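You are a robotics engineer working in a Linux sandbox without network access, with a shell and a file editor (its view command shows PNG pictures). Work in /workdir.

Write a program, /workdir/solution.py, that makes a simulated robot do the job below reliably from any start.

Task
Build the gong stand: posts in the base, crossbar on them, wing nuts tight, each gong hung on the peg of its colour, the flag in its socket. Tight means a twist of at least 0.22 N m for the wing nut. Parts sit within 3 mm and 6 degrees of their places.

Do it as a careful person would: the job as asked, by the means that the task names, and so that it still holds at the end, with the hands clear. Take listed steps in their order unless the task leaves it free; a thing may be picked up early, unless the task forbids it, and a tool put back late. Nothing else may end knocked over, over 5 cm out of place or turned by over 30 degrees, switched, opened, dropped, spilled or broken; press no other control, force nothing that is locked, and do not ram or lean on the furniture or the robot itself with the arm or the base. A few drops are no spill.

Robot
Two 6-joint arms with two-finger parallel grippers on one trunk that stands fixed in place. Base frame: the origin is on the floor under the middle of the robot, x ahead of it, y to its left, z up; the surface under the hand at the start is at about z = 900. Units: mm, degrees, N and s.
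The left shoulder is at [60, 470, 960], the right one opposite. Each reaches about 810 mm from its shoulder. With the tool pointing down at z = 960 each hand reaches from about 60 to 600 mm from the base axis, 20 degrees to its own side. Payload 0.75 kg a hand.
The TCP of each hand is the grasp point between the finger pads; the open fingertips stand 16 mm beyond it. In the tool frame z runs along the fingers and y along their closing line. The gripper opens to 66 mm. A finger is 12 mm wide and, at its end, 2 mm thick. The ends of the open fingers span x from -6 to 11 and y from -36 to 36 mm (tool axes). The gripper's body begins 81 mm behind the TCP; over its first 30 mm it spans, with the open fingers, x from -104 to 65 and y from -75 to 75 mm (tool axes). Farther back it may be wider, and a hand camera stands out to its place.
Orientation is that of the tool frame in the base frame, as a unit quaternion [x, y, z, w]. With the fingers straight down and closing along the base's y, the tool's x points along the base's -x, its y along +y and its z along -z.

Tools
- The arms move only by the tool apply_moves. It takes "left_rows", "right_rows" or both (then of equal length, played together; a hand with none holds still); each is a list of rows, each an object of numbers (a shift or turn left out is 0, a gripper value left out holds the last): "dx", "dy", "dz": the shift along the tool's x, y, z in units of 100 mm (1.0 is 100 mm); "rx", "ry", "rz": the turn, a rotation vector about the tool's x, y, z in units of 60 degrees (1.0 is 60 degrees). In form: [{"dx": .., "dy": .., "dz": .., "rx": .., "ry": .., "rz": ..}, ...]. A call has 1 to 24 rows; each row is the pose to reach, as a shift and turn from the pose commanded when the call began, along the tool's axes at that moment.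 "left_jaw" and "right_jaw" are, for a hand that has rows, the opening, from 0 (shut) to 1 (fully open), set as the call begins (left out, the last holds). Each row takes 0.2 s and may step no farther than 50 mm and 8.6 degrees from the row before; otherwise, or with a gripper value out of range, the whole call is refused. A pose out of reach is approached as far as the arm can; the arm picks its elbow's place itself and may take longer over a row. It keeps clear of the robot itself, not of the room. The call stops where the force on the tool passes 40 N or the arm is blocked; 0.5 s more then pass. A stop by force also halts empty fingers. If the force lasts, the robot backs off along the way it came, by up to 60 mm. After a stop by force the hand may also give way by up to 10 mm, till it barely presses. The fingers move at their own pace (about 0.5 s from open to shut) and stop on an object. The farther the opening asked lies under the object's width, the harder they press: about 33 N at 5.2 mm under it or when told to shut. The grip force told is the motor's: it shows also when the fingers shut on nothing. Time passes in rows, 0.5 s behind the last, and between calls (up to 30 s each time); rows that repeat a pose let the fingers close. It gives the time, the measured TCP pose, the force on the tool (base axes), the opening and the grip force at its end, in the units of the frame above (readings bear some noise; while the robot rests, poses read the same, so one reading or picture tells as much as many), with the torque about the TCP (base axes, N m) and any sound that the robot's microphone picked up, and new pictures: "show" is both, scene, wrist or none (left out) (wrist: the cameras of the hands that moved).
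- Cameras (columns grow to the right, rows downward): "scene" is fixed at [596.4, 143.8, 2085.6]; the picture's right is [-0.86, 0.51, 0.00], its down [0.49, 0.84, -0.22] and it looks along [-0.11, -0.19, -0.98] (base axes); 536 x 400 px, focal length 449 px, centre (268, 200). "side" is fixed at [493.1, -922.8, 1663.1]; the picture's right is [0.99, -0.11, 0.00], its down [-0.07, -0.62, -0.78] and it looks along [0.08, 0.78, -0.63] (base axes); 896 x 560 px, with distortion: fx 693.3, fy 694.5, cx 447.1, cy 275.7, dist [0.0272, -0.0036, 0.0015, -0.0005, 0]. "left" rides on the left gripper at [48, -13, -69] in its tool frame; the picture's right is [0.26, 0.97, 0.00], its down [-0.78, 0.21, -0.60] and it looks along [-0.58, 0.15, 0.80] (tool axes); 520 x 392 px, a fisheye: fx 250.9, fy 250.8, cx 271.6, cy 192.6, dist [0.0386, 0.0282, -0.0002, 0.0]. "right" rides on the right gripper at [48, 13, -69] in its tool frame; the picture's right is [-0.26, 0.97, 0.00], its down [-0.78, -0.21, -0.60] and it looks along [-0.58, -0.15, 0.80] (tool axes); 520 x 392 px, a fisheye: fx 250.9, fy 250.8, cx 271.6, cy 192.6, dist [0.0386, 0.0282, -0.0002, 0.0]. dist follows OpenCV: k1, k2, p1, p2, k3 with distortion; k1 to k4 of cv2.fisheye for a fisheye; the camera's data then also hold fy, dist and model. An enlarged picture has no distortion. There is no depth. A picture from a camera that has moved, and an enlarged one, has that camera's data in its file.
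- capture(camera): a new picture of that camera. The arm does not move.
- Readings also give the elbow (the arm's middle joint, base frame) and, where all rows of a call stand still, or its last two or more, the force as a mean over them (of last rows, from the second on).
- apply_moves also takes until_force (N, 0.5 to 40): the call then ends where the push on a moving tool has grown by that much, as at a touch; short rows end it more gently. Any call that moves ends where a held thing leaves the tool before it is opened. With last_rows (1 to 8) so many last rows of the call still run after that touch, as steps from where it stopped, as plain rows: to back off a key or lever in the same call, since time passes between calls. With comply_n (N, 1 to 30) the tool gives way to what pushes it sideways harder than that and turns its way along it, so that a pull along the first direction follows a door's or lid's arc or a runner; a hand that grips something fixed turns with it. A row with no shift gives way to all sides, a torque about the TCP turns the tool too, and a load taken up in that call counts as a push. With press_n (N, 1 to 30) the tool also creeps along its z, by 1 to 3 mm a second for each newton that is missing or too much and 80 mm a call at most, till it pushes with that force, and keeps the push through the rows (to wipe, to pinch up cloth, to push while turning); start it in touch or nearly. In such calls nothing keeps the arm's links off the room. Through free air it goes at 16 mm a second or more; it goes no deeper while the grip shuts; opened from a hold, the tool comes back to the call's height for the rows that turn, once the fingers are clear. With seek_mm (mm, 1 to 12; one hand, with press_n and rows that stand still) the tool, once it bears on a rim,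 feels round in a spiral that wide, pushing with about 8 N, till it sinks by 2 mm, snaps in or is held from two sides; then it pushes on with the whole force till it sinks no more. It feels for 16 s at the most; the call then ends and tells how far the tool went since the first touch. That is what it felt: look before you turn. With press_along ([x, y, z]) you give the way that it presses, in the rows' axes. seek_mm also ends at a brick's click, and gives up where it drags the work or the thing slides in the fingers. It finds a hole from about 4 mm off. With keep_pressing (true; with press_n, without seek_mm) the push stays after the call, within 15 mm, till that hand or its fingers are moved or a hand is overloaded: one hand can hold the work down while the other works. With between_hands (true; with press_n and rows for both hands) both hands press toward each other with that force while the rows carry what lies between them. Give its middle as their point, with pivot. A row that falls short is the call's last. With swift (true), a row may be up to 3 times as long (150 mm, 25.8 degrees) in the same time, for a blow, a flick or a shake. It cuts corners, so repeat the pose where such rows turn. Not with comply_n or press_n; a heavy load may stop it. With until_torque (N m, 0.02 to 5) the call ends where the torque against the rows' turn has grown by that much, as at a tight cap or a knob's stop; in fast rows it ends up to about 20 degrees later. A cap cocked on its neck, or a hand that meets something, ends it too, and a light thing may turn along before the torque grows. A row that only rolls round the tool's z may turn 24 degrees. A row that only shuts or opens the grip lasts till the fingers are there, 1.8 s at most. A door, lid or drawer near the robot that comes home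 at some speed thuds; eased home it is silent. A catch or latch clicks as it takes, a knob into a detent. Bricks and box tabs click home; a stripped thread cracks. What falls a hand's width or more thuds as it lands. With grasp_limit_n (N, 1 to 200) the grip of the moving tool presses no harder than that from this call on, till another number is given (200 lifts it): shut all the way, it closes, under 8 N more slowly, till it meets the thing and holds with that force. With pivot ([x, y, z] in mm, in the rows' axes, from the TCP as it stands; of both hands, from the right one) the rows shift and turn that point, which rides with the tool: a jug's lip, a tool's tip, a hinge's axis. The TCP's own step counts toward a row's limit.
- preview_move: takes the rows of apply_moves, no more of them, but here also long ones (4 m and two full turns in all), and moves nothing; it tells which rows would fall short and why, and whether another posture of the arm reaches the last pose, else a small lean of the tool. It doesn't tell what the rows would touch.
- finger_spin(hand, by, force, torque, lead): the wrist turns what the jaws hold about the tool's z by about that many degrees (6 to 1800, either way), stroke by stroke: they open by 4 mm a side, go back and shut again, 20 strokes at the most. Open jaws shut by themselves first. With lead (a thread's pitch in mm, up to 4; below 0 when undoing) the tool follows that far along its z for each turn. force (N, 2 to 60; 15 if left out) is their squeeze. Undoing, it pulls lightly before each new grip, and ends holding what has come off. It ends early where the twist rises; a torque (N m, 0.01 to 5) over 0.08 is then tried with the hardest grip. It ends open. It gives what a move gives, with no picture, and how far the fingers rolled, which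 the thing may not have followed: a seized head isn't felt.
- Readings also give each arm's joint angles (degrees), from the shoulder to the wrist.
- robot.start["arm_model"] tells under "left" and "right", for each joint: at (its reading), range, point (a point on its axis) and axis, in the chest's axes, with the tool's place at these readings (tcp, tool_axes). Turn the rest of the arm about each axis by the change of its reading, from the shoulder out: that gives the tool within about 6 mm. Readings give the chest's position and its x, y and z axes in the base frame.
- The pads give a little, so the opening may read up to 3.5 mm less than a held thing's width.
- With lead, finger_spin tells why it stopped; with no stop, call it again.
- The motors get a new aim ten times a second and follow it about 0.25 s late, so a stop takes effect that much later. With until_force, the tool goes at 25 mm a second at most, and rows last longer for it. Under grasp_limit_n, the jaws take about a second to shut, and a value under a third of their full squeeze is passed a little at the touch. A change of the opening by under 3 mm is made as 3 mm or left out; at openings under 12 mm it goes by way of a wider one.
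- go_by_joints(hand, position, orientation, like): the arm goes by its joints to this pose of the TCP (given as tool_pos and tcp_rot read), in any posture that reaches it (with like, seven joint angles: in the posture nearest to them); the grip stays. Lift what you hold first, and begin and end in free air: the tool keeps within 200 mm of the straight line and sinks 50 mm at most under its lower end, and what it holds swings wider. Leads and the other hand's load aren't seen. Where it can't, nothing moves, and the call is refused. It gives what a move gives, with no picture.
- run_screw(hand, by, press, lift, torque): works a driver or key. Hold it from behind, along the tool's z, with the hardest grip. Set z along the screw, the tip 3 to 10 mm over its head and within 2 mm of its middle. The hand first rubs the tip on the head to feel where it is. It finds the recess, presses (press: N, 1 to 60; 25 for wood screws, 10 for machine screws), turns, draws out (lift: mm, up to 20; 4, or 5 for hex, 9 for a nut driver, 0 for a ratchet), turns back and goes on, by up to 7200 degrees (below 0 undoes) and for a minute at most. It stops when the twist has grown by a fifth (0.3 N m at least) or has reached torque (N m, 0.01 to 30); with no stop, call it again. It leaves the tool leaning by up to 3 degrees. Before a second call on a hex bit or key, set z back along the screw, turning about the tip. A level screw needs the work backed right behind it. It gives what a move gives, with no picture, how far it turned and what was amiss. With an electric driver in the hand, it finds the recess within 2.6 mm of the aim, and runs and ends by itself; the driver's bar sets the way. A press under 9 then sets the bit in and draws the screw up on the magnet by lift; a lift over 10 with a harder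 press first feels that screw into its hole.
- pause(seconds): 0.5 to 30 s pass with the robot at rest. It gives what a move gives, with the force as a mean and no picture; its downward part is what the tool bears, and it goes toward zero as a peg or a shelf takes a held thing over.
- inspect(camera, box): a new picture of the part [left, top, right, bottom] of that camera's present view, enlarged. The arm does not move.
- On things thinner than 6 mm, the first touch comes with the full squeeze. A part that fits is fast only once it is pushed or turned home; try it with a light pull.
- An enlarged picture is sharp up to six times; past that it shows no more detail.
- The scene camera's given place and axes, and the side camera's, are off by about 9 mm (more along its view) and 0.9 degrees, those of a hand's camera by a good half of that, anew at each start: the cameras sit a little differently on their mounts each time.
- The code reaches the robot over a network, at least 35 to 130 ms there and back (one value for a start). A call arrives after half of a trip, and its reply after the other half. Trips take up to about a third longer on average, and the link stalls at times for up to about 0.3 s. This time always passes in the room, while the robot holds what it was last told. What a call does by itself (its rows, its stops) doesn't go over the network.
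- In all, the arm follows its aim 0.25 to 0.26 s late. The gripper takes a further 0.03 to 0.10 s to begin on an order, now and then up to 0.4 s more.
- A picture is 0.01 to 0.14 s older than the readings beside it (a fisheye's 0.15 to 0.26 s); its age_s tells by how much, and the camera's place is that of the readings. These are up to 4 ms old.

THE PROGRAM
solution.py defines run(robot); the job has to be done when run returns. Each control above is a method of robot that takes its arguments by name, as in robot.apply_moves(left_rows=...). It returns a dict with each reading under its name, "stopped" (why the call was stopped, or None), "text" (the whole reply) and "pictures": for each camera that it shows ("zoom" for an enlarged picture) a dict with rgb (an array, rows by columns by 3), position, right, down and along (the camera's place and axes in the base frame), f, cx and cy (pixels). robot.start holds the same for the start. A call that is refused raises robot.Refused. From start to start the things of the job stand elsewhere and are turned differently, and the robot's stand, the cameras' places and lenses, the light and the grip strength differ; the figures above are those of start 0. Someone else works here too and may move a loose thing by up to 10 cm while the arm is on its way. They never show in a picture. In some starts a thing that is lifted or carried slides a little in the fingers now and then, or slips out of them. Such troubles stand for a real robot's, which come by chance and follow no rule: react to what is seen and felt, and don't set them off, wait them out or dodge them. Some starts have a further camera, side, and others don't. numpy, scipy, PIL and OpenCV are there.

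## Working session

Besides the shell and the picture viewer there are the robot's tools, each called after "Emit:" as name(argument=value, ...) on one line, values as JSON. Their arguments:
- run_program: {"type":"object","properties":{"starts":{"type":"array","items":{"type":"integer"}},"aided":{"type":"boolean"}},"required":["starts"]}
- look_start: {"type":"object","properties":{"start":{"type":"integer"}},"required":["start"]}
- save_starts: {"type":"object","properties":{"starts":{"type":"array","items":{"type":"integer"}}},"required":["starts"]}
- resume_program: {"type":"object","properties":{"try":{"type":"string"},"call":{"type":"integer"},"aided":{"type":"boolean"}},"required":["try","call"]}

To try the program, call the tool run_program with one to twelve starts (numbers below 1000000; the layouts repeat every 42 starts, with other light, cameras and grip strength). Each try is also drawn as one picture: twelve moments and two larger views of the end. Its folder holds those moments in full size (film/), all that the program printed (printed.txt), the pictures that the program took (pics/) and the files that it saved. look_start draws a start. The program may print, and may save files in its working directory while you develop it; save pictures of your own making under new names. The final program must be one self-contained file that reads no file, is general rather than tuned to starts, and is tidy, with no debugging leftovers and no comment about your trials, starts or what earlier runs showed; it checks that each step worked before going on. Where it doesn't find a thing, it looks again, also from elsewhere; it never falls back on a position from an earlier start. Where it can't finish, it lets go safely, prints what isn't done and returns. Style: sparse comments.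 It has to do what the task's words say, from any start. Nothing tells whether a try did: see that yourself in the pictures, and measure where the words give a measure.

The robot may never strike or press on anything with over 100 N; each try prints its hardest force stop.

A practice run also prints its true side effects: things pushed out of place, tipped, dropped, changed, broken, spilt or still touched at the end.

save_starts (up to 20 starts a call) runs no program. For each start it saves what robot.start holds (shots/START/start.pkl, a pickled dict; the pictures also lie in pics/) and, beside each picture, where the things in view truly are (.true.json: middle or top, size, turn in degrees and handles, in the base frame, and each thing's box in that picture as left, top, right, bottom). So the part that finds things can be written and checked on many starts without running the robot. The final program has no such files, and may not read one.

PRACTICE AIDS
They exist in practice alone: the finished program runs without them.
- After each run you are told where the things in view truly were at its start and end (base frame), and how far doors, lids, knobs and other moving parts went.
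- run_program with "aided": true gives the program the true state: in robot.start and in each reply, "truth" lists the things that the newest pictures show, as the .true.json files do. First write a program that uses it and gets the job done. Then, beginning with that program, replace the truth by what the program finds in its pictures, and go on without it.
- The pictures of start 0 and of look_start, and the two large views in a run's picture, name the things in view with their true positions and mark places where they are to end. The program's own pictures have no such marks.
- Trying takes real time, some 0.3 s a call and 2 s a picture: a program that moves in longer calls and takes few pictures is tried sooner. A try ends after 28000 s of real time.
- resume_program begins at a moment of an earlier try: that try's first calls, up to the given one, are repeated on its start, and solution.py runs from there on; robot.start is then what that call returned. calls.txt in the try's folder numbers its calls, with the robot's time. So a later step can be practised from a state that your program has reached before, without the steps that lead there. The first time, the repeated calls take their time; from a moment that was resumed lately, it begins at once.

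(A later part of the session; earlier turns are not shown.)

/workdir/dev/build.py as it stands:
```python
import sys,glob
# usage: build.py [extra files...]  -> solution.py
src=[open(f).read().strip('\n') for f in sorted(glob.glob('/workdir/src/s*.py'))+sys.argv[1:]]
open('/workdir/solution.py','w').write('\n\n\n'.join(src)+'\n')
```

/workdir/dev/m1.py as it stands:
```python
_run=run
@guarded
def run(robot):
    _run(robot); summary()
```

```bash
cd /workdir; cat src/s40_arm.py; cat src/s50_scene.py | sed -n 40,125p
```

```text
# ---------------------------------------------------------------- moving an arm

OPEN = 66
STRAIGHT = 9
BERTH = 15
SWEEP = np.array([1, 1, .8, .4, .4, .3])
# Degrees that each joint gives way: per metre of lever to elbow, wrist and tool, per litre of load, and by friction
SAG = np.array([(0, 1, 0, 0, 0, 0), (0, 1.1, 1.1, 0, 0, 0), (0, .8, .85, 2.1, 1.5, 0)])
LOAD_SAG = np.array([0, 7.5, 8, 24, 13, 0])
FRICTION = np.array([(.25, .14, .19, .1, .07, .18), (0, .45, .28, .15, .3, 0)])


def eased(count):
    t = np.arange(1, count + 1) / count
    return t * t * (3 - 2 * t)


def joint_path(a, b, count):
    return a + eased(count)[:, None] * (b - a)


def legs(a, b):
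    """The stretches of the way between two postures; the wrist passes through its straight in one of its own."""
    corners, bend = [a, b], np.sign(b[4]) * np.eye(6)[4]
    if abs(a[4]) < STRAIGHT:
        corners.insert(1, a + bend * (14 - a @ bend))
    elif a[4] * b[4] < 0:
        middle = a + (b - a) * a[4] / (a[4] - b[4])
        corners[1:1] = middle - 14 * bend, middle + 14 * bend
    return list(zip(corners, corners[1:]))


def cheapest_way(tolls, free, tests=250):
    """The toll and the nodes from the first to the second; only the edges of the cheapest way so far are tested."""
    passed = set()
    for _ in range(tests):
        total, towards = dijkstra(tolls, indices=1, return_predecessors=True)
        if np.isinf(total[0]):
            break
        way = [0]
        while way[-1] != 1:
            way.append(towards[way[-1]])
        edges = sorted((edge for edge in zip(way, way[1:]) if edge not in passed), key=min)
        if not edges:
            return total[0], way
        if free(*edges[0]):
            passed.add(edges[0])
        else:
            tolls[edges[0]] = tolls[edges[0][::-1]] = np.inf
    return np.inf, []


class Arm:
    def __init__(self, world, name):
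        start, beliefs = world.robot.start, world.beliefs
        self.world, self.name, self.side = world, name, 1 if name == "left" else -1
        self.chain = Chain(start["arm_model"][name])
        chest = pose(start["chest position"], Rotation.from_matrix(np.transpose(start["chest axes"])).as_matrix())
        self.stand = chest @ pose(self.chain.shoulder)
        self.foot = Frame(beliefs, self.stand, (6, 6, 3, .6, .6, .6))
        self.joints = Joints(beliefs, self.chain, self.foot)
        self.tool = Frame(beliefs, np.eye(4), 6 * [.1], self.joints)
        mount = inv(tool_reading(start, name)) @ View(start["pictures"][name]).told
        self.camera = Frame(beliefs, mount, (5, 5, 6, .4, .4, .4), self.tool)
        self.take_readings(start)
        self.aim, self.way, self.bias = self.q, np.zeros(6), np.zeros(6)
        self.held = self.grip = None

    @property
    def q(self):
        return self.joints.read

    @property
    def W(self):
        return self.tool.W

    def take_readings(self, reply):
        chain, name = self.chain, self.name
        angles = np.array(reply[name + "_joint angles"])[chain.USED] * chain.sign + chain.zero
        q = chain.nearest(inv(self.stand) @ tool_reading(reply, name), angles)
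        change = np.abs(q - self.q).sum()
        keep = np.exp(-change / 150)
        self.tool.T = twist(keep * untwist(self.tool.T, 0 * Z), 0 * Z)
        self.tool.fade(keep)
        self.joints.read = q
        self.joints.nudge(0)
        self.tool.loosen(np.sqrt(1.003 + .04 * min(change, 3) - keep ** 2) * np.array([.4, .4, .4, .15, .15, .15]))
        self.reply, self.width = reply, reply[name + "_width"]
        self.wrench = np.r_[reply[name + "_wrist_force"], reply[name + "_wrist_torque"]]

    def solve(self, W):
        """Joint readings in both wrist postures for true tool poses, and how well the arm is placed there."""
        both, spare = self.chain.solve(inv(self.foot.W) @ W @ inv(self.tool.T))
        both = both - self.joints.offset
        room = np.minimum(both - self.chain.low, self.chain.high - both).min(-1)
        return both, np.minimum.reduce(np.broadcast_arrays(
            room - 4, np.abs(both[..., 4]) - 14, spare[..., None] - 7, self.fold_gap(both)))

    def nearest(self, W, like):
        offset = self.joints.offset
        return self.chain.nearest(inv(self.foot.W) @ W @ inv(self.tool.T), like + offset) - offset

    def fold_gap(self, q):
        """The gap between the hand's outer parts and its own forearm."""
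        back = -(turns(2, -q[..., 5]) @ turns(1, -q[..., 4]))[..., 2]
        parts = np.array([(-85, 0, 85), (0, 62, 110), (0, -62, 110)])
        along = np.maximum(back @ parts.T, 0)
        return (np.sqrt((parts ** 2).sum(1) - along ** 2) - (62, 50, 50)).min(-1)

    def poses(self, q):
        """True poses of the tool and of the forearm."""
        elbow, _, axes, T = self.chain.links(q + self.joints.offset)
        forearm = T.copy()
        forearm[..., :3, :3], forearm[..., :3, 3] = axes, elbow
        return self.foot.W @ T @ self.tool.T, self.foot.W @ forearm

    def boxes(self, q=None, width=None):
        """The room that the other arm has to leave to this one."""
        tool, forearm = self.poses(self.q if q is None else q)
        boxes = placed_boxes(hand_boxes(self.width if width is None else width), tool) + placed_boxes(FOREARM, forearm)
        return [(T, half + BERTH) for T, half in boxes]

    def load(self):
        """The room that the held thing needs in case it has slid, and where it sits on the tool."""
        if not self.held:
            return None
        points, inside = self.held.kind.points, inv(self.W) @ self.held.W
        return Cloud(points, .1 * np.maximum(np.linalg.norm(at(inside, points), axis=1) - 30, 0)), inside

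    def gaps(self, q, boxes, width, load=None):
        tool, forearm = self.poses(q)
        gaps = np.minimum(hand_cloud(round(width)).gaps(tool, boxes), FOREARM_CLOUD.gaps(forearm, boxes))
        return gaps if load is None else np.minimum(gaps, load[0].gaps(tool @ load[1], boxes))

    def lag(self, q, way):
        """How far the aim has to lie from the joints, against their sag and friction."""
        (axes, points), (elbow, wrist, _, T) = self.chain.axes(q), self.chain.links(q)
        levers = np.array([(np.cross(p - points, -Z) * axes).sum(1) / 1000 for p in (elbow, wrist, T[:3, 3])])
        sag = (levers * SAG).sum(0) + levers[2] * LOAD_SAG * (self.held.kind.volume if self.held else 0)
        return way * (FRICTION[0] + FRICTION[1] * np.abs(sag)) - sag + self.bias

    def send(self, aims, jaw=None, **how):
        """Plays rows to these joint aims; tells why it stopped, if it did."""
        if jaw is not None:
            how[self.name + "_jaw"] = float(np.clip(jaw / OPEN, 0, 1))
        todo, stride = list(aims), 3 if how.get("swift") else 1
        while todo:
            rows, origin, last = [], inv(self.chain.tool(self.aim)), np.eye(4)
            while todo and len(rows) < 24:
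                T = origin @ self.chain.tool(todo[0])
                step = inv(last) @ T
                if norm(step[:3, 3]) > 48 * stride or norm(rotvec(step[:3, :3])) > 8.3 * stride:
                    todo.insert(0, (self.aim + todo[0]) / 2)
                    continue
                values = np.r_[T[:3, 3] / 100, rotvec(T[:3, :3]) / 60]
                rows.append(dict(zip(("dx", "dy", "dz", "rx", "ry", "rz"), values.tolist())))
                self.aim, last = todo.pop(0), T
            stopped = self.review(self.world.act("apply_moves", **{self.name + "_rows": rows}, **how))
            if stopped:
                return stopped
        return None

    def review(self, reply):
        """After a move that ended early, the aim is where the arm is; gives the reason."""
        stopped = reply["stopped"] or np.abs(self.aim - self.q).max() > 9 and "it fell short"
        if stopped:
            self.bias = np.zeros(6)
            self.aim = self.q + self.lag(self.q, 0)
        for arm in self.world.arms:
            if arm.held and arm.width < max(arm.grip.width - 4, arm.grip.width / 3):
                raise Slipped(arm)
        return stopped

    def play(self, path, touching=False, **how):
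        """Follows joint readings, one a row. In free air it learns from what it misses by."""
        aims, last = [], self.q
        for q in path:
            self.way, last = np.clip(self.way + (q - last) / .15, -1, 1), q
            aims.append(q + self.lag(q, self.way))
        stopped = self.send(aims, **how)
        miss = path[-1] - self.q
        if not touching and not stopped:
            unloaded = norm(self.wrench[:3]) < 7
            if np.abs(miss).max() < 2.5:
                wanted = self.bias + .5 * miss
                self.bias = np.clip(wanted, -1.2, 1.2)
                self.aim = self.aim - unloaded * (wanted - self.bias)
            elif unloaded:
                self.aim = self.q + self.lag(self.q, self.way)
        return stopped

    def path_through(self, poses, like=None):
        path = [self.q if like is None else like]
        for W in poses:
            path.append(self.nearest(W, path[-1]))
        path = np.array(path)
        if ((path[1:] < self.chain.low + 1).any() or (path[1:] > self.chain.high - 1).any()
                or path[1:, 2].min() < 9 or np.abs(np.diff(path, axis=0)).max() > 30):
            raise NoWay("the way is out of the %s arm's reach" % self.name)
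        return path[1:]

    def line(self, W, step=12.0, start=None, **how):
        start = self.W if start is None else start
        d = untwist(W @ inv(start), start[:3, 3])
        count = int(max(norm(d[:3]) / step, 2.5 * norm(d[3:]) / step)) + 2
        return self.play(self.path_through([between(start, W, t) for t in eased(count)]), **how)

    def settle(self, W, within=.6, point=(0, 0, 0), loose=None, tries=8):
        """Corrects till a point of the tool is where the pose puts it; along the loose way less is asked."""
        for _ in range(tries):
            miss = at(W, point) - at(self.W, point)
            if loose is not None:
                miss -= .7 * loose * (miss @ loose)
            if norm(miss) < within and norm(rotvec(W[:3, :3] @ self.W[:3, :3].T)) < .8:
                return True
            self.line(W)
        return False

    def ease(self):
        """Stops pressing, without backing off."""
        self.way = np.zeros(6)
        self.play([self.q] * 2, touching=True)

    def set_jaw(self, opening, **how):
        self.send([self.aim] * 4, opening, **how)

    def by_ways(self, ends, spread, count=130):
        """Postures near the two ends of a way and between them."""
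        tools, vias = self.poses(ends)[0], []
        for k in range(count):
            share = RNG.choice([0, .5, 1, RNG.random()])
            via = ends[0] + share * (ends[1] - ends[0])
            if k % 2:
                W = backed(between(*tools, share), RNG.uniform(0, 90) * RNG.integers(2))
                via = self.nearest(shifted(W, spread * RNG.uniform((-30, -30, 0), (30, 30, 90))), via)
            else:
                via += spread * RNG.random() * 2 * (RNG.normal(size=6) * (10, 7, 9, 12, 12, 12) - (0, 10, 4, 0, 0, 0))
            vias.append(via)
        return vias

    def short_cuts(self, way, spread, count=160):
        """The corners of a way, and postures beside and below it."""
        shares = RNG.uniform(0, len(way) - 1, count)
        vias = np.transpose([np.interp(shares, range(len(way)), joint) for joint in way.T])
        floor, tools = self.poses(way)[0][:, 2, 3].min(), self.poses(vias)[0]
        tools[:, :3, :3] = self.poses(vias + spread * RNG.normal(size=(count, 6)) * (0, 0, 0, 15, 15, 20))[0][:, :3, :3]
        tools[:, :3, 3] += spread * RNG.uniform((-60, -60, -110), (60, 60, 10), (count, 3))
        tools[:, 2, 3] = np.maximum(tools[:, 2, 3], floor)
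        return [*way[1:-1], *map(self.nearest, tools, vias)]

    def tolls(self, postures):
        """What the way between each two postures costs; a load should stay low and well over the bench."""
        a, b = postures[:, None], postures[None]
        tolls = np.abs(a - b) @ SWEEP + 12
        if self.held:
            q = a + (b - a) * np.linspace(.1, .9, 5)[:, None, None, None]
            spots = self.poses(q)[0][..., :3, :] @ np.r_[at(inv(self.W), self.held.centre), 1]
            length = np.linalg.norm(np.diff(spots, axis=0), axis=-1).sum(0)
            tolls += self.world.peril(self.held, spots).mean(0) * (4 * tolls + 8 * length)
        return tolls

    def route(self, goal):
        """Joint postures to pass through: the cheapest free way over by-ways that spread ever wider."""
        ends, load = np.array([self.q, goal]), self.load()
        groups = self.world.obstacles(self)
        tight = [self.gaps(ends, boxes, self.width, load) for boxes in groups]

        def free(a, b, widen, room=12):
            path = np.vstack([np.linspace(p, q, int(np.abs(q - p) @ SWEEP / 1.8) + 3)[1:] for p, q in legs(a, b)])
            more = widen * np.abs(path[:, None] - ends) @ (6, 6, 5, 2, 2, 1) - 1.5
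            return (self.poses(path)[0][:, 0, 3].min() > min(170, self.W[0, 3] - 5) and self.fold_gap(path).min() > -4
                    and all((self.gaps(path[k::4], boxes, self.width, load)
                             > np.minimum(gaps + more[k::4], room).min(1)).all()
                            for k in (1, 3, 0, 2) for boxes, gaps in zip(groups, tight)))

        def search(vias, widen, room=12):
            vias = np.clip(vias, np.maximum(self.chain.low + 5, (-120, -60, 20, -180, -180, -180)), self.chain.high - 5)
            usable = (np.abs(vias[:, 4]) > 15) & (self.gaps(vias, sum(groups, []), self.width, load) > room - 2)
            postures = np.r_[ends, vias[usable][:70]]
            total, nodes = cheapest_way(self.tolls(postures), lambda i, k: free(*postures[[i, k]], widen, room))
            return total, postures[nodes]

        if self.gaps(goal, groups[1], self.width)[0] < -2 - BERTH:
            raise NoWay("the other arm is in the %s arm's way" % self.name)
        if not load and free(*ends, .12):
            return [goal]
        for spread, widen in ((1, .12), (1.5, .08), (2, .05), (2, .03), (3, .02)):
            best = search(self.by_ways(ends, spread), widen)
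            if np.isfinite(best[0]):
                for spread in (1, 1, .7, .5) if load else ():
                    best = min(best, search(self.short_cuts(best[1], spread), widen, 18), key=COST)
                return list(best[1][1:])
        raise NoWay("no free way for the %s arm" % self.name)

    def travel(self, goal):
        """Rows can't tell the wrist's two postures apart, so the arm changes between them by its joints."""
        def follow():
            stopped = path and self.play(path)
            if stopped:
                raise NoWay("the %s arm was held up: %s" % (self.name, stopped))
            path.clear()

        corners, path = [self.q] + self.route(goal), []
        for a, b in itertools.chain(*map(legs, corners, corners[1:])):
            if a[4] * np.sign(b[4]) < STRAIGHT:
                follow()
                self.go_by_joints(b)
            else:
                size = np.abs(b - a)
                rows = max(size[:3].sum() * 1.3, size[3:].sum() * .9) / (5 if self.held else 7)
                path += list(joint_path(a, b, int(rows) + 3))
        follow()

    def go_by_joints(self, q):
        aim = q + self.lag(q, 0)
        T = self.stand @ self.chain.tool(aim)
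        reply = self.world.act("go_by_joints", hand=self.name, position=T[:3, 3].tolist(),
                               orientation=Rotation.from_matrix(T[:3, :3]).as_quat().tolist(),
                               like=np.insert((aim - self.chain.zero) * self.chain.sign, 2, 0).tolist())
        self.aim = aim
        stopped = self.review(reply)
        if stopped:
            raise NoWay("the %s arm was held up: %s" % (self.name, stopped))
            reply = getattr(self.robot, control)(**arguments)
        except self.robot.Refused as why:
            raise Trouble("%s was refused: %s" % (control, why))
        for arm in self.arms:
            arm.take_readings(reply)
        return reply

    def lay(self, thing):
        """Takes in that a thing rests level on what is under it, unless it looks otherwise or may be propped up."""
        W, centre, loose = thing.W, thing.centre, bool(thing.kind.grips)
        props = self.props([other for other in self.things if other.rides_on(thing)]) if loose else []
        floor = max([self.table] + [T[2, 3] + half[2] for T, half in props if T[2, 3] < centre[2]
                                    and (np.abs(at(inv(T), centre)) < half)[:2].all()])
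        rest = max(thing.kind.rests, key=lambda T: T[2, :3] @ W[2, :3])
        spot = flat_pose(*centre[:2], floor, yaw_of(W[:3, 0]))
        if thing.kind.cloud.gaps(shifted(spot @ rest, 2 * Z), props)[0] < 1.5:
            return False
        sigmas = (99, 99, .5, 3, 14, 99) if thing.kind.rolls else (99, 99, .1, .05, .05, 99)
        return self.beliefs.tell(Marker(thing, inv(rest)), None, spot, sigmas, 25 if loose else np.inf)

    def landing(self, high, low, short):
        """The point so much short of where a line down to the bench first meets something known."""
        line = np.linspace(high, low, 100)
        met = np.any([box_distance(at(inv(T), line), half) < 0 for T, half in self.props()], 0)
        return line[met.argmax() if met.any() else -1] + short * unit(high - low)

    def cluttered(self, spot):
        return any(box_distance(at(inv(T), spot), half) < 1 for T, half in self.clutter)

    def trim_clutter(self):
        """Drops the boxes that only stand for what tall ones hid from the camera; tells whether there were any."""
        eye, tall, kept = self.cameras["scene"].W[:3, 3], [b for b in self.clutter if b[1][2] > 60], []
        for T, half in self.clutter:
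            corners = at(T, box_points(*zip(-half[:2], half[:2]), [0]))
            rays = corners[:, None] + np.linspace(0, .16, 30)[:, None] * (eye - corners)[:, None]
            hidden = [(box_distance(at(inv(B), rays), size) < 6).any(1) for B, size in tall]
            if half[2] > 60 or not np.any(hidden, 0).all():
                kept.append((T, half))
        trimmed, self.clutter = len(kept) < len(self.clutter), kept
        return trimmed

    def inland(self, points):
        """How far points lie within the part of the bench that is worked on."""
        return -(points[..., :2] @ self.rim[:, :2].T + self.rim[:, 2]).max(-1)

    def peril(self, thing, points):
        """A rough chance that a thing falling from these points gets off the bench or behind the stand."""
        spread = 25 + (.6 if thing.kind.rolls else .3) * np.maximum(points[..., 2:] - self.table, 0)
        chances = np.exp(np.minimum((points[..., :2] @ self.rim[:, :2].T + self.rim[:, 2]) / spread, 1.5))
        return chances[..., :-1].max(-1) + chances[..., -1] / 3

    def jostle(self):
        """After a touch the stand may have shifted, and what isn't tight yet may have wobbled."""
        self.base.loosen((.4, .4, 0, 0, 0, .15))
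        play = .2 if len(self.tight) == 2 else 1
        for post in self.posts:
            if post.mounted:
                post.loosen(play * np.array([.1, .1, .1, .5, .3, .3]))
        if self.bar.mounted:
            self.bar.loosen(play * np.array([.7, 1.2, .2, 1.5, .1, .3]))
            for post, x in zip(self.posts, (-SPAN, SPAN)):
                self.beliefs.tell(Marker(self.bar, pose((x, 0, 0))), post,
                                  pose(at(post.W, SHOULDER * Z), self.bar.W[:3, :3]), (.6, .6, 1, 99, 99, 99))

    def props(self, without=()):
        """The arms' feet and all things that are in no hand."""
        boxes = [box((-90, 90), (-90, 90), (-100, 50), arm.stand) for arm in self.arms]
        for thing in self.things:
            if (thing.found or thing.mounted) and thing not in (*without, self.left.held, self.right.held):
                boxes += thing.boxes
        return boxes

    def fixed_boxes(self, without=()):
        return [box((-500, 1500), (-1500, 1500), (self.table - 500, self.table))] + self.clutter + self.props(without)

    def obstacles(self, arm):
        """What an arm has to keep off: the things, and the other arm."""
        other = self.other(arm)
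        return self.fixed_boxes() + (other.held.boxes if other.held not in (None, arm.held) else []), other.boxes()

    def screens(self, camera, without=()):
        """All that may hide something from a camera."""
        placed = [(thing.kind.shape, thing.W) for thing in self.things if thing.found and thing not in without]
        for arm in self.arms:
            tool, forearm = arm.poses(arm.q)
            if arm.tool not in without:
```

```bash
cd /workdir; cat src/s55_survey.py; cat dev/rk2.py; cat dev/rk3.py
```

```text
# ---------------------------------------------------------------- finding things from above

AREA = (150, 820), (-660, 600)


def top_view(world, camera):
    """The bench from straight above at a pixel to the millimetre, pieced together from enlarged pictures."""
    (x0, x1), (y0, y1) = AREA
    whole = world.picture(camera)
    x, y = np.meshgrid(np.arange(x0, x1), np.arange(y1, y0, -1))
    ground = np.dstack([x, y, np.full(x.shape, world.table)])
    uv = whole.pixels(ground)
    coarse, known = whole.sample(uv), whole.inside(uv, 0)
    total, weights = .01 * coarse, np.full(x.shape + (1,), .01, np.float32)
    size = np.array([whole.width, whole.height])
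    tile = size * np.clip(whole.scale(ground.mean((0, 1))) * .85, 1 / 6, 1)
    low, high = uv[known].min(0), uv[known].max(0)
    corners = [np.linspace(a, max(a, b - t), int((b - a) / (.93 * t)) + 1) for a, b, t in zip(low, high, tile)]
    for corner in itertools.product(*corners) if camera == "scene" else ():
        corner = np.minimum(corner, size - tile - 1)
        if ((uv > corner) & (uv < corner + tile)).all(-1)[:, 50:-70].sum() < 2000:
            continue
        reply = world.robot.inspect(camera=camera, box=np.r_[corner, corner + tile].round(1).tolist())
        view = View(reply["pictures"]["zoom"], whole.T)
        spot = view.pixels(ground)
        weight = np.clip(np.minimum(spot, (view.width, view.height) - spot - 1).min(-1), 0, 30)[..., None]
        fine, shown = view.sample(spot, view.rgb.astype(np.float32)), weight[..., 0] > 0
        total += weight * fine * np.median((coarse[shown] + 1) / (fine[shown] + 1), 0)
        weights += weight
    eye = whole.T[:3, 3]
    return View(dict(rgb=np.clip(total / weights, 1, 255) * known[..., None], f=eye[2] - world.table, position=eye,
                     cx=eye[0] - x0 + .5, cy=y1 - eye[1] + .5, right=X, down=-Y, along=-Z))


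def disc(width):
    return cv2.getStructuringElement(cv2.MORPH_ELLIPSE, (width, width))


def painted(size, hulls):
    mask = np.zeros(size, np.uint8)
    for uv in hulls:
        cv2.fillConvexPoly(mask, cv2.convexHull(np.clip(uv, -5000, 5000).round().astype(np.int32)), 1)
    return mask


def tinted(image, colours):
    """How much nearer each pixel's hue is to one of the colours than to any other, or to wood."""
    hues, own = unit(image + 4), np.isin(COLOURS + ("wood",), colours)
    gaps = np.array([np.linalg.norm(hues - hue, axis=2) for hue in unit([*TINTS, WOOD])], np.float32)
    return np.clip(.5 + (gaps[~own].min(0) - gaps[own].min(0)) / .12, 0, 1)


def strips(mask, step=8):
    """Rectangles (left, right, top, bottom) that cover a mask, closely on its left side."""
    found = []
    for top in range(0, len(mask), step):
        ends = np.flatnonzero(np.diff(np.r_[0, mask[top:top + step].any(0), 0]))
        for left, right in ends.reshape(-1, 2):
            rows = top + np.flatnonzero(mask[top:top + step, left:right].any(1))
            old = next((r for r in found if r[3] == rows[0] and abs(r[4] - left) < 3 and abs(r[1] - right) < 40), None)
            if old:
                old[:4] = min(old[0], left), max(old[1], right), old[2], rows[-1] + 1
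            else:
                found.append([left, right, rows[0], rows[-1] + 1, left])
    return [r[:4] for r in found]


class Survey:
    """What stands out from the bench's own colour in a view from above."""

    def __init__(self, world, camera="scene"):
        self.world, self.camera, self.picture = world, camera, top_view(world, camera)
        self.mount, self.screens = inv(world.cameras[camera].W) @ self.picture.T, world.screens(camera)
        image = self.picture.image + 1
        steep = np.linalg.norm([cv2.Sobel(np.log(image + 20), cv2.CV_32F, *d, scale=1 / 8) for d in ((1, 0), (0, 1))],
                               axis=0).max(2)
        grey = image.mean(2)
        plain = (cv2.blur(steep, (7, 7)) < .008) & (grey > .75 * np.percentile(grey[grey > 1.5], 90))
        v, u = np.indices(grey.shape, np.float32) / 500
        terms = np.dstack([u ** i * v ** j for i in range(3) for j in range(3 - i)])
        ratio = image / np.median(image[plain], 0)
        for slack in (.15, .1, .06):
            bare = plain & (np.abs(ratio - 1).max(2) < slack)
            few = bare[::5, ::5]
            ratio = image / np.maximum(terms @ np.linalg.lstsq(terms[::5, ::5][few], image[::5, ::5][few], None)[0], 30)
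        self.ratio, self.steep, level = ratio, steep, ratio.mean(2)
        bare = cv2.morphologyEx(bare.astype(np.uint8), cv2.MORPH_OPEN, np.ones((21, 21)))
        self.bench = painted(grey.shape, [np.argwhere(bare)[:, ::-1]]) if bare.any() else bare
        self.paints = {"odd": self.oddness(ratio), "dark": (.65 - ratio.max(2)) / .15,
                       "wood": (ratio[..., 0] - ratio[..., 2]) / level / .2 - 1}
        self.fresh = self.change(world.first) if world.first and camera == "scene" else 1

    def change(self, earlier):
        """Counts in full what has changed since an earlier survey, and the rest in part."""
        ahead = self.view.T[:3, 3] + 1000 * self.view.rays()
        old = earlier.view.sample(earlier.view.pixels(ahead), earlier.ratio.astype(np.float32))
        step = np.abs(cv2.blur(np.log((self.ratio + .2) / (old + .2)), (5, 5))).max(2)
        return np.clip(cv2.morphologyEx(step, cv2.MORPH_CLOSE, disc(11)) / .12, .35, 1)

    def oddness(self, ratio):
        level = ratio.mean(2)
        return np.max([np.abs(level - 1) / .2 - .9, np.ptp(ratio, axis=2) / level / .07 - .7, self.steep / .03 - .5], 0)

    @property
    def view(self):
        self.picture.T = self.world.cameras[self.camera].W @ self.mount
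        return self.picture

    def ground(self, uv, height=0.0):
        """The spot on the bench under what a pixel shows at that height."""
        view, table = self.view, self.world.table
        eye, ray = view.T[:3, 3], view.T[:3, :3] @ np.r_[(uv - view.centre) / view.focal, 1]
        return np.r_[(eye + ray * (table + height - eye[2]) / ray[2])[:2], table]

    def covered(self, placed):
        return painted(self.bench.shape, [self.view.pixels(at(T, hull)) for shape, T in placed for hull in shape.hulls])

    def likeness(self, thing, others, unknown=.25, narrowest=11):
        """How much each pixel looks like the thing, on the bench or on the base or a holder."""
        world = self.world
        like = np.where(cv2.dilate(self.covered(others), disc(5)) >= self.bench, unknown, self.paints[thing.kind.paint])
        for low in (world.base, world.gong_holder, world.post_holder) if thing.kind.grips else ():
            plate, *raised = (self.view.pixels(at(low.W, hull)) for hull in low.kind.shape.hulls)
            above = painted(like.shape, raised) | self.covered([row for row in others if row[0] is not low.kind.shape])
            top = cv2.erode(painted(like.shape, [plate]), disc(9)) > cv2.dilate(above, disc(5))
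            if low.found and top.any():
                odd = self.oddness(self.ratio / np.median(self.ratio[top], 0)).astype(np.float32) - .5
                like[top] = np.minimum(cv2.morphologyEx(odd, cv2.MORPH_OPEN, disc(narrowest)), .8)[top]
        return (np.clip(like, 0, 1) * self.fresh).astype(np.float32)

    def clues(self, thing, last, tried):
        """Where something new of the thing's colour and shape shows, and where it fell; the likeliest first."""
        world, kind = self.world, thing.kind
        hue = np.maximum(tinted(100 * self.ratio, kind.colours), .4 * (self.camera == "scene"))
        like = cv2.morphologyEx(self.likeness(thing, self.screens, 0, 3) ** 2 * hue, cv2.MORPH_OPEN, np.ones((3, 3)))
        mass = cv2.GaussianBlur(like, (0, 0), 4) + cv2.GaussianBlur(like, (0, 0), 12)
        worth = np.minimum(mass, .7) + cv2.dilate(cv2.morphologyEx(like, cv2.MORPH_OPEN, disc(13)), disc(17))
        spots = [(-.2, world.landing(last + 10 * Z, np.r_[last[:2], world.table], 12))]
        blobs, pixels = cv2.connectedComponents(np.uint8(mass > .2))[1], np.indices(like.shape)[::-1]
        for v, u in np.argwhere((mass >= cv2.dilate(mass, disc(int(kind.size) | 1))) & (mass > .2)):
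            blob = (blobs == blobs[v, u]) & (np.hypot(pixels[0] - u, pixels[1] - v) < .7 * kind.size)
            uv = np.average(pixels[:, blob], 1, like[blob] ** 2 + 1e-6)
            spot = world.landing(self.ground(uv, 170) + 170 * Z, self.ground(uv), 12)
            spots.append((norm((spot - last)[:2]) / 800 + .3 * world.cluttered(spot) - worth[v, u] / 2, spot))
        clues = []
        for rank, spot in sorted(spots, key=COST):
            if len(clues) < 8 and rank < .2 and self.view.inside(self.view.pixels(spot), 10) and all(
                    norm(spot - old) > 22 for old in tried + [clue.spot for _, clue in clues]):
                clue = Clue(self.view, kind, spot, self.screens)
                clues.append((rank - clue.promise(), clue))
        return [clue for _, clue in sorted(clues, key=COST)]

    def patches(self, thing, others, last):
        """Spots where the thing's silhouette matches, the likeliest first, each with the resting poses that do so."""
        kind = thing.kind
        cell, step = int(np.clip(kind.size / 60, 2, 4)), int(np.clip(900 / kind.size, 3, 15))
        like = cv2.resize(self.likeness(thing, others), None, fx=1 / cell, fy=1 / cell, interpolation=cv2.INTER_AREA)
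        poses, half = [pose(R=rot(Z, a)) @ rest for rest in kind.rests for a in range(0, 360, step)], kind.size / 2 + 16
        scores = []
        for T in poses:
            body = painted(2 * [2 * int(half / cell) + 1],
                           [at(T, hull)[:, :2] * (1, -1) / cell + int(half / cell) for hull in kind.shape.hulls])
            rim = cv2.dilate(body, disc(2 * (13 // cell) + 1)) - cv2.dilate(body, disc(2 * (4 // cell) + 1))
            score = cv2.filter2D(like, -1, body / body.sum() - rim / rim.sum(), borderType=cv2.BORDER_REPLICATE)
            scores.append(score.astype(np.float16))
        scores = np.array(scores)
        best, found = scores.max(0).astype(np.float32), []
        for v, u in np.argwhere((best >= cv2.dilate(best, disc(19))) & (best > max(.2, .4 * best.max()))):
            near = scores[:, max(v - 2, 0):v + 3, max(u - 2, 0):u + 3].reshape(len(poses), -1).max(1)
            spot = self.ground((np.array([u, v]) + .5) * cell - .5, 6)
            far = 0 if last is None else norm((spot - last)[:2])
            rows = [(near[k], shifted(poses[k], spot)) for k in np.argsort(-near)[:int(3000 / kind.size) + 10]]
            found.append((far / 1500 + .15 * self.world.cluttered(spot) - best[v, u], rows))
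        return [rows for _, rows in sorted(found, key=COST)[:int(1000 / kind.size) + 1]], step

    def guesses(self, thing, body, others, last):
        """Poses of the thing with the quality of their edges' fit, the best first."""
        (patches, step), kind, found = self.patches(thing, others, last), thing.kind, []
        shifts = box_points(*2 * [range(-10, 11, 2)], [0], [0], [0], [-step / 3, 0, step / 3])
        props = self.world.props()
        for rows in patches:
            if found and max(map(COST, found)) > .55:
                break
            eye, spot = self.view.T[:3, 3], at(rows[0][1], kind.centre)
            around = spot + box_points(*2 * [np.linspace(-.5, .5, 9) * (kind.size + 30)], [0])
            screens = [(shape, T) for shape, T in others if shape.hides(at(inv(T), eye), at(inv(T), around), 5).any()]
            marked = []
            for score, W in rows:
                pivot = at(W, kind.centre)
                if kind.grips:
                    raised = [shifted(W, up * (eye - pivot) / (eye - pivot)[2]) for up in (0, 8, 16, 24)]
                    W = raised[np.argmax(kind.cloud.gaps(raised, props) > -3.5)]
                line = Outline(self.view, [(shape, W @ T) for shape, T in body], screens, pivot)
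                if line.weight.sum() > 14:
                    marks = line.scores(shifts, 2)
                    marked.append((-marks.max() - score / 3, twist(shifts[marks.argmax()], pivot) @ W))
            distinct = []
            for _, W in sorted(marked, key=COST):
                if len(distinct) < 3 and all(np.abs(untwist(W @ inv(V), V[:3, 3])).max() > 12 for V in distinct):
                    distinct.append(W)
            for W in distinct:
                pivot, tilt = at(W, kind.centre), 6 if kind.grips else 1
                fit = Fit(self.view, [(shape, W @ T) for shape, T in body],
                          np.diag([3, 3, 6, tilt, tilt, 4]) ** 2, pivot, screens)
                W = twist(fit.d, pivot) @ W
                overlap = max(-2 - kind.cloud.gaps(W, props)[0], 0)
                found.append((fit.quality - 1.5 / max(fit.support, 1) - overlap / 10, W))
        return sorted(found, key=COST, reverse=True)

    def find(self, thing, last=None):
        """Looks for a thing with all that rides on it, and believes it where a closer picture agrees."""
        world, before = self.world, thing.W
        riders = [other for other in world.things if other.found and other.rides_on(thing) and other is not thing]
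        body = [(other.kind.shape, inv(before) @ other.W) for other in [thing] + riders]
        for other in [thing] + riders:
            other.found = False
        guesses = self.guesses(thing, body, world.screens(self.camera), last)
        for rider in riders:
            rider.found = True
        twins = [other for other in world.things if other.found and other.kind is thing.kind]
        for quality, W in guesses[:4]:
            centre, tilt = at(W, thing.kind.centre), 10 if thing.kind.grips else 1
            if quality < .3 or any(norm(centre - twin.centre) < 14 for twin in twins):
                continue
            if not thing.kind.grips and W[:3, 0] @ before[:3, 0] < 0:
                W = W @ pose(R=rot(Z, 180))
            thing.put(W, (2, 2, 6, tilt, tilt, 2), world.cameras[self.camera], pose(centre))
            thing.attach(None)
            world.lay(thing)
            if world.look(self.camera, [thing], slacks=[(1, 1)])[0]:
                thing.found = True
                return True
        thing.T, thing.parent = before, None
        return False

    def match_colours(self, patches):
        """The colour of each of six patches, given as solids, no colour twice."""
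        seen = [self.ratio[painted(self.bench.shape, [self.view.pixels(points)]) > 0] for points in patches]
        hues = unit(TINTS)
        misses = [np.percentile(np.linalg.norm(unit(pixels)[:, None] - hues, axis=2), 20, axis=0) for pixels in seen]
        return [COLOURS[k] for k in linear_sum_assignment(np.square(misses))[1]]

    def outline(self):
        rim = cv2.convexHull(cv2.findNonZero(self.bench))[:, 0]
        return half_spaces(np.array([self.ground(uv)[:2] for uv in rim]))

    def clutter(self):
        """Boxes round all else on the bench, in storeys that stay within its silhouette; what is broad may be tall."""
        world, view = self.world, self.view
        own, bench = cv2.dilate(self.covered(world.screens(self.camera)), disc(25)), cv2.erode(self.bench, disc(9))
        odd = ((self.paints["odd"] > .6) & (own == 0) & (bench > 0)).astype(np.uint8)
        odd = cv2.morphologyEx(cv2.morphologyEx(odd, cv2.MORPH_CLOSE, disc(9)), cv2.MORPH_OPEN, disc(5))
        broad, maybe = cv2.dilate(cv2.morphologyEx(odd, cv2.MORPH_OPEN, disc(91)), disc(9)), odd | own | 1 - bench
        boxes, floors = [], (0, 25, 62, 110, 170)
        for low, high in zip(floors, floors[1:]):
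            zoom = view.focal[0] / (view.focal[0] - low)
            lift = np.c_[zoom * np.eye(2), (1 - zoom) * view.centre]
            odd = odd & cv2.warpAffine(maybe, lift, odd.shape[::-1], flags=cv2.WARP_INVERSE_MAP, borderValue=1)
            for left, right, top, bottom in strips(odd if high < 100 else cv2.dilate(odd & broad, disc(int(high / 9)))):
                a, b = self.ground((left, bottom)), self.ground((right, top))
                boxes.append(box((a[0], b[0]), (a[1], b[1]), (world.table, world.table + high)))
        return boxes
import sys
src=open('/workdir/dev/kinsim.py').read().split("if __name__")[0]
exec(src)
REC=[]; RUN=[0]
_s0=Arm.send
def _s1(self,aims,jaw=None,**how):
    if self.held and jaw is None:
        inside=inv(self.W)@self.held.W; P=(self.poses(np.array([self.q]+list(aims)))[0]@inside@np.r_[self.held.kind.centre,1])[:,:3]
        ds=np.linalg.norm(np.diff(P,axis=0),axis=1); P=P[1:]
        w=self.world; rim=w.rim; front=-(P[:,:2]@rim[:-1,:2].T+rim[:-1,2]).max(-1)
        for p,i,d in zip(P,front,ds): REC.append((self.held.name.split()[-1],d,p[2]-900,i,w.base.centre[0]+35-p[0]))
    return _s0(self,aims,jaw,**how)
Arm.send=_s1
for s in sys.argv[1:]:
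    job(ck(s,'0') if '_' in s else world_of(int(s)),s)
n=len(sys.argv)-1
for kind in ('post','crossbar','nut','gong','flag'):
    a=np.array([r[1:] for r in REC if r[0]==kind]); s=25+(.6 if kind=='nut' else .3)*a[:,1]
    f=np.exp(-a[:,2]/s); b=np.exp(-np.maximum(a[:,3],0)/s)
    print(kind,'rows %.0f mm %.0f h %.0f'%(len(a)/n,a[:,0].sum()/n,np.average(a[:,1],weights=a[:,0])),'front mm %.0f back mm %.0f'%((f*a[:,0]).sum()/n,(b*a[:,0]).sum()/n),'front rows %.1f back rows %.1f'%(f.sum()/n,b.sum()/n))
# prints the nut's carries as polylines
import sys
src=open('/workdir/dev/kinsim.py').read().split("if __name__")[0]
exec(src)
_r=Arm.route; NAME=sys.argv[1]
def _r1(self,goal):
    t=time.time(); way=_r(self,goal)
    if self.held and NAME in self.held.name:
        inside=inv(self.W)@self.held.W; Q=np.array([self.q]+way); P=(self.poses(Q)[0]@inside@np.r_[self.held.kind.centre,1])[:,:3]
        w=self.world; edge=-w.rim[:-1][np.argmin(w.rim[:-1,0]),2]
        print('   ',self.name,'edge %.0f'%edge,' > '.join('%.0f,%.0f,%.0f'%(p[0],p[1],p[2]-900) for p in P),'sweep %.0f'%(np.abs(np.diff(Q,axis=0))@SWEEP).sum(),'%.1fs'%(time.time()-t),flush=True)
    return way
Arm.route=_r1
for s in sys.argv[2:]:
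    w=ck(s,'3'); st=stages_of(w)
    for step in st[2]: attempt(w,step,None,True)
```

```bash
cd /workdir/dev; export OMP_NUM_THREADS=1 OPENBLAS_NUM_THREADS=1 PYTHONPATH=.:$PYTHONPATH; python3 build.py h.py m1.py >/dev/null; (timeout 560 python3 rk2.py 040_start96 040_start97 040_start98 040_start99 > /tmp/a.txt 2>&1 &) ; timeout 560 python3 rk2.py 041_start101 041_start102 041_start104 041_start106 > /tmp/b.txt 2>&1; sleep 20; tail -n 12 /tmp/a.txt | cut -c1-200; tail -n 12 /tmp/b.txt | cut -c1-200
```

```text
040_start96 3r 7h | cpu 61 move 632 base 0 0
040_start97 5d 7h 10h 11h 12h | cpu 59 move 759 base 24 10
040_start98 0h 2h 3r 5d 6d 7h 11h | cpu 52 move 850 base 71 2
040_start99 2h 7h 11h | cpu 50 move 706 base 0 0
post rows 166 mm 899 h 130 front mm 96 back mm 396 front rows 15.7 back rows 70.7
crossbar rows 71 mm 383 h 145 front mm 82 back mm 102 front rows 14.3 back rows 21.8
nut rows 165 mm 1087 h 116 front mm 322 back mm 559 front rows 48.1 back rows 85.0
gong rows 509 mm 2984 h 116 front mm 543 back mm 1003 front rows 99.4 back rows 159.8
flag rows 66 mm 471 h 160 front mm 89 back mm 263 front rows 13.1 back rows 36.1
041_start101 2h 5dd 7h 9h 10h 11h 12h | cpu 56 move 805 base 62 22
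041_start102 2h 9h 11h | cpu 55 move 720 base 0 0
041_start104  | cpu 48 move 592 base 0 0
041_start106 2h 7h | cpu 46 move 656 base 0 0
post rows 151 mm 979 h 132 front mm 89 back mm 465 front rows 11.5 back rows 73.3
crossbar rows 90 mm 434 h 142 front mm 77 back mm 115 front rows 15.3 back rows 25.7
nut rows 133 mm 844 h 118 front mm 277 back mm 307 front rows 41.6 back rows 55.9
gong rows 470 mm 2984 h 123 front mm 432 back mm 929 front rows 67.8 back rows 142.3
flag rows 84 mm 460 h 157 front mm 60 back mm 329 front rows 11.5 back rows 53.0
```

```bash
cd /workdir; cat src/s80_job.py; cat dev/b2.py
```

```text
# ---------------------------------------------------------------- finding things again

def clear_view(world):
    for arm in world.arms:
        if not arm.held:
            park(arm)


def aim_camera(world, points, distances, cost_of):
    """Turns the camera of the nearest empty hand that can do so on the points; gives its name, or None."""
    for arm in sorted(world.arms, key=lambda arm: norm(points[0] - arm.stand[:3, 3])):
        try:
            if not arm.held:
                go(arm, vantage(arm, points, distances, cost_of))
                return arm.name
        except NoWay:
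            continue
    return None


def second_look(world, thing):
    """Whether a hand's camera finds a thing, looking across the way in which its place is least sure."""
    blind = world.beliefs.doubt(thing, world.base, thing.centre)[1]
    flat = thing.W[:3, 1] * (thing in world.gongs.values())
    camera = aim_camera(world, at(thing.W, thing.kind.points[::7]), (170, 300), lambda ways, _: (
        4 * (ways @ blind) ** 2 + 5 * (ways[:, 2] - .5) ** 2 + 9 * np.maximum(norm(flat) / 2 - np.abs(ways @ flat), 0)))
    if thing.kind.rolls and thing.parent:
        world.spin(thing, camera or "scene")
    return world.sight(thing, [camera or "scene"])


def surveys(world, last):
    """Views of the bench from above, then by the hands' cameras, beginning where a thing was last."""
    yield Survey(world)
    spots = box_points((340, 500), (-380, -130, 130, 380), [world.table])
    if last is not None:
        spots = np.r_[[np.r_[last[:2], world.table]], spots[np.linalg.norm(spots - last, axis=1).argsort()]]
    for spot in spots:
        camera = aim_camera(world, spot + box_points((-40, 0, 40), (-40, 0, 40), [5]), (260, 400),
                            lambda ways, _: -10 * ways[:, 2])
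        if camera:
            yield Survey(world, camera)


def hunt(world, thing, clue):
    """Looks at a spot from two more sides, and believes the thing there if one pose of it fits all the pictures."""
    kind, spot, clues, side = thing.kind, clue.spot, [clue], 0 * Z
    for _ in range(2):
        camera = aim_camera(world, spot + box_points((-20, 0, 20), (-20, 0, 20), (0, 12)),
                            np.add((160, 240), kind.size / 2),
                            lambda ways, _: 8 * (ways[:, 2] - .6) ** 2 + 6 * np.abs(ways @ side))
        view = camera and world.picture(camera, spot[None], kind.size / 2 + 35)
        if not view or view.dist is not None:
            return False
        clues.append(Clue(view, kind, spot, world.screens(camera)))
        side = unit((view.T[:3, 3] - spot) * (1, 1, 0))
    quality, W = best_pose(clues, world.table)
    alike = [V for V in W @ np.array(turned(0 * Z, 90)) if kind.apart(at(V, kind.points), W) < .5]
    W = max(alike, key=lambda V: V[2, 1])
    twins = [other for other in world.things if other.found and other.kind is kind]
    if quality < .4 or any(kind.apart(twin.centre[None], W) < 3 for twin in twins):
        return False
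    thing.put(W, (1.5, 1.5, 1.5, 3, 3, 3), world.cameras[camera], pose(at(W, kind.centre)))
    thing.attach(None)
    thing.found = True
    return world.observe(view, camera, thing) is not False


def sightings(world, thing, last):
    """Tries one likely place for a thing after another; yields whether it seems to be there."""
    tried = []
    for survey in surveys(world, last):
        if last is None or thing.kind.size > 150:
            yield survey.find(thing, last)
            continue
        for clue in survey.clues(thing, last, tried)[:4 if survey.camera == "scene" else 2]:
            tried.append(clue.spot)
            yield hunt(world, thing, clue)


def locate(world, thing, last=None):
    """Finds a thing on the bench; one that can be gripped is then looked at from close by."""
    before, fixture = thing.W, thing.found and not thing.kind.grips
    thing.found = fixture
    for seen in sightings(world, thing, last):
        if seen and (not thing.kind.grips
                     or second_look(world, thing) and (world.lay(thing) or second_look(world, thing))):
            world.clutter = [b for b in world.clutter if thing.kind.cloud.gaps(thing.W, [b])[0] > 0]
            thing.mounted = False
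            return
        thing.put(before, (5, 5, .5, .5, .5, 3))
        thing.found = fixture
    raise Trouble("the %s is nowhere to be seen" % thing.name)


def is_at(world, thing, parent, T):
    """Whether a thing is in its seat or its holder, which may have been moved."""
    carrier, before = world.base if parent.rides_on(world.base) else parent, thing.W
    stood_there = thing.parent is parent
    if not stood_there:
        thing.put(parent.W @ T, (1, 1, 2, 3, 3, 8), parent)
    thing.found = True
    if world.sight(carrier, ["scene"]) and second_look(world, thing):
        return True
    if stood_there:
        locate(world, carrier, carrier.centre)
        if second_look(world, thing):
            return True
        before = thing.W
    thing.put(before, 6 * [1])
    thing.found = False
    return False


def is_pinned(world, thing):
    """Whether what has been built since keeps a thing from leaving its seat."""
    if thing in world.posts:
        return world.bar.mounted
    return any(nut.mounted for nut in world.nuts) if thing is world.bar else thing in world.threaded


def refind(world, thing):
    """Looks for a thing that has gone astray: in its seat and its holder, then on the bench."""
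    pinned = is_pinned(world, thing)
    haunts = [haunt[:2] for haunt in (thing.place, not pinned and thing.home) if haunt]
    haunts.sort(key=lambda haunt: norm(at(haunt[0].W @ haunt[1], thing.kind.centre) - thing.centre))
    clear_view(world)
    if not any(is_at(world, thing, *haunt) for haunt in haunts):
        if pinned:
            thing.put(thing.place.parent.W @ thing.place.T, 6 * [1], thing.place.parent)
            thing.found = True
        else:
            locate(world, thing, thing.centre)
    thing.mounted = pinned or bool(thing.place) and thing.in_place()
    if thing.mounted:
        thing.attach(thing.place.parent)


# ---------------------------------------------------------------- the job

Step = collections.namedtuple("Step", "name thing do tightens", defaults=(False,))
TRIES = 9


def fill_holders(world, survey):
    """Believes the posts, the flag and the gongs into their holders, as the pictures show them."""
    holder, things = world.post_holder, (*world.posts, world.flag)
    layouts = [[pose(R=rot(Z, a)) @ pose((x, 0, 5)) for x in (-50, 0, 50)] for a in (0, 180)]
    view = world.picture("scene", at(holder.W, box_points((-90, 90), (-20, 20), (0, 140))))
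    fits = [Fit(view, [(thing.kind.shape, holder.W @ T) for thing, T in zip(things, layout)],
                np.diag([2, 2, 2, .5, .5, .5]), holder.centre, world.screens("scene")) for layout in layouts]
    for thing, T in zip(things, layouts[int(fits[1].quality > fits[0].quality)]):
        thing.put(holder.W @ T, (.5, .5, .3, 1.5, 1.5, 3), holder)
        thing.found, thing.home = True, (holder, T)
    holder = world.gong_holder
    plates = [at(holder.W @ T, box_points((-9, 9), (-2, 2), (15, 55))) for T in GONG_SLOTS]
    for gong, T in zip(map(world.gongs.get, survey.match_colours(plates)), GONG_SLOTS):
        gong.put(holder.W @ T, (.5, .3, .2, 1, .3, .7), holder)
        gong.found, gong.home = True, (holder, T)


def get_ready(world):
    def find(thing):
        if not survey.find(thing):
            locate(world, thing)

    world.clutter = [box((200, 1200), (-900, 900), (world.table, world.table + 160))]
    for arm in world.arms:
        arm.go_by_joints(arm.q - (0, 3, 0, 0, 0, 0))
    clear_view(world)
    survey = Survey(world)
    world.rim = survey.outline()
    for thing in (world.base, world.gong_holder, world.post_holder):
        find(thing)
    fill_holders(world, survey)
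    find(world.bar)
    collars = [at(world.bar.W, box_points((x - 4, x + 4), (-18, -11), (10, 13))) for x in PEGS]
    world.pegs = dict(zip(survey.match_colours(collars), PEGS))
    world.clutter = survey.clutter()
    for arm, holder in zip(world.arms, sorted((world.gong_holder, world.post_holder), key=lambda h: -h.centre[1])):
        front, saved = world.base.centre - 40 * X, world.beliefs.saved()
        middle = (front + holder.centre) / 2
        for _ in range(3):
            world.beliefs.restore(saved)
            for each in world.arms:
                each.take_readings(each.reply)
            if calibrate(arm, [front, middle, front, middle, middle, holder.centre]):
                break
        park(arm)
    for nut in world.nuts:
        find(nut)
    world.first, world.clutter = survey, survey.clutter()
    world.rim = np.r_[survey.outline(), [(1, 0, -world.base.centre[0] - 35)]]


def stages_of(world):
    """The steps of the job; within a stage their order is free."""
    do = functools.partial
    pairs = list(zip(sorted(world.nuts, key=lambda nut: -nut.centre[1]), world.posts))
    return [[Step("a post in the base", post, do(set_post, world, post, x))
             for post, x in zip(world.posts, (-SPAN, SPAN))],
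            [Step("the crossbar on the posts", world.bar, do(lay_bar, world))],
            [Step("a wing nut on its stud", nut, do(start_nut, world, nut, post)) for nut, post in pairs],
            [Step("a wing nut tight", nut, do(tighten, world, nut, post), True) for nut, post in pairs],
            [Step("the %s on its peg" % gong.name, gong, do(hang_gong, world, colour))
             for colour, gong in sorted(world.gongs.items(), key=lambda item: item[1].centre[0])],
            [Step("the flag in its socket", world.flag, do(set_flag, world))]]


def undone(world, steps):
    return [step for step in steps
            if not (step.thing.found and step.thing.mounted) or step.tightens and step.thing not in world.tight]


def attempt(world, step, trouble, afresh):
    """Puts right what went wrong last, then does the step."""
    for arm in world.arms:
        if arm.held and (afresh or arm.held is not step.thing or isinstance(trouble, Slipped) and trouble.arm is arm):
            shed(arm)
    if isinstance(trouble, Lost):
        refind(world, trouble.thing)
    if not step.thing.found:
        refind(world, step.thing)
    if undone(world, [step]) and step.thing.mounted == step.tightens:
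        step.do()


def look_over(world):
    """Checks that what was hung and stuck on the stand is still there."""
    for half in (-1, 1):
        things = [thing for thing in (*world.gongs.values(), world.flag)
                  if (half * at(inv(world.bar.W), thing.W[:3, 3])[0] > -half * 5)]
        points = np.vstack([at(thing.W, thing.kind.points[::15]) for thing in things])
        front = unit(.4 * Z - world.bar.W[:3, 1])
        camera = aim_camera(world, points, (200, 330), lambda ways, _: -10 * ways @ front)
        for thing in things:
            thing.loosen((1, 1, 1, 2, 2, 3), thing.W @ pose(thing.place.tips[0]))
        for thing, seen in zip(things, world.look(camera or "scene", [world.bar] + things)[1:]):
            thing.found = bool(seen) and thing.in_place()


def build(world, stages):
    failures, trouble, checks = collections.defaultdict(list), None, 0
    while True:
        steps = next(filter(None, (undone(world, stage) for stage in stages)), None)
        if steps:
            step = min(steps, key=lambda step: len(failures[step]) // 3)
            if len(failures[step]) >= TRIES:
                raise failures[step][-1]
            try:
                trouble = attempt(world, step, trouble, len(failures[step]) % 3 == 0)
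            except Exception as why:
                trouble = why
                failures[step].append(why)
        elif checks < 2:
            look_over(world)
            checks += 1 if any(undone(world, stage) for stage in stages) else 2
        else:
            return


def withdraw(world):
    for arm, _ in itertools.product(world.arms, range(2)):
        try:
            if arm.held:
                shed(arm)
            park(arm)
        except Exception as trouble:
            print("The %s hand can't withdraw yet: %s." % (arm.name, trouble))


def run(robot):
    world, stages = World(robot), None
    try:
        get_ready(world)
        stages = stages_of(world)
        build(world, stages)
    except Exception as trouble:
        print("Gave up: %s." % trouble)
    withdraw(world)
    left = [step.name for stage in stages or stages_of(world) for step in undone(world, stage)]
    print("Not done: %s." % ", ".join(left) if left else "The gong stand is built.")
from lib import *
import time,sys
def fake(s,f):
    global top_view
    class Rb: start=pickle.load(open(f'/workdir/shots/{s}/start.pkl','rb'))
    w=World(Rb); v=View(pickle.load(open(f,'rb')))
    import lib; lib.top_view=lambda *a: v
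    for a in w.arms: a.joints.read=np.array([25.0*a.side,-14,96,0,95,0]); a.joints.nudge(0)
    w.look=lambda *a,**k:[True]
    w.rest_on_table=lambda t:None
    return w,v
if __name__=='__main__':
  ims=[]
  for f in sorted(glob.glob(sys.argv[1])):
    s=int(f.split('start')[1].split('/')[0]); w,v=fake(s,f); S=Survey(w); T=truth(s); out=[]
    fit0=S.fit; Q=[]
    def fit(*a,**k): r=fit0(*a,**k); Q.append((round(r[0],2),r[1])); return r
    S.fit=fit
    for th in (w.base,w.bar,w.gong_holder,w.post_holder,*w.nuts):
        t=time.time(); Q.clear(); ok=S.find(th)
        same=[q for q,W in Q if norm(W[:3,3]-th.W[:3,3])<4 and norm(rotvec(W[:3,:3].T@th.W[:3,:3]))<12]
        oth=[q for q,W in Q if not(norm(W[:3,3]-th.W[:3,3])<4 and norm(rotvec(W[:3,:3].T@th.W[:3,:3]))<12)]
        out.append('%s %.2f/%.2f %.0fs'%('ok' if ok else 'NO',max(same+[0]),max(oth+[0]),time.time()-t))
    print(s,' | '.join(out))
    print('  ',S.match_colours([at(w.bar.W,box_points((x-4,x+4),(-18,-11),(10,13))) for x in PEGS]), S.match_colours([at(w.gong_holder.W@G,box_points((-9,9),(-2,2),(15,55))) for G in GONG_SLOTS]))
    im=draw(v,[(t.kind.shape,t.W) for t in w.things if t.found],k=1)
    bs=S.clutter()
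    for B,h in bs:
        a,b=(v.pixels(np.r_[(B[:3,3]+k*h)[:2],900]).astype(int) for k in(-1,1)); cv2.rectangle(im,tuple(a),tuple(b),(255,0,0) if h[2]>50 else (0,0,255),1)
    ims.append(im)
  show('m.png',cv2.resize(grid(ims,4),None,fx=.7,fy=.7,interpolation=cv2.INTER_AREA))
```

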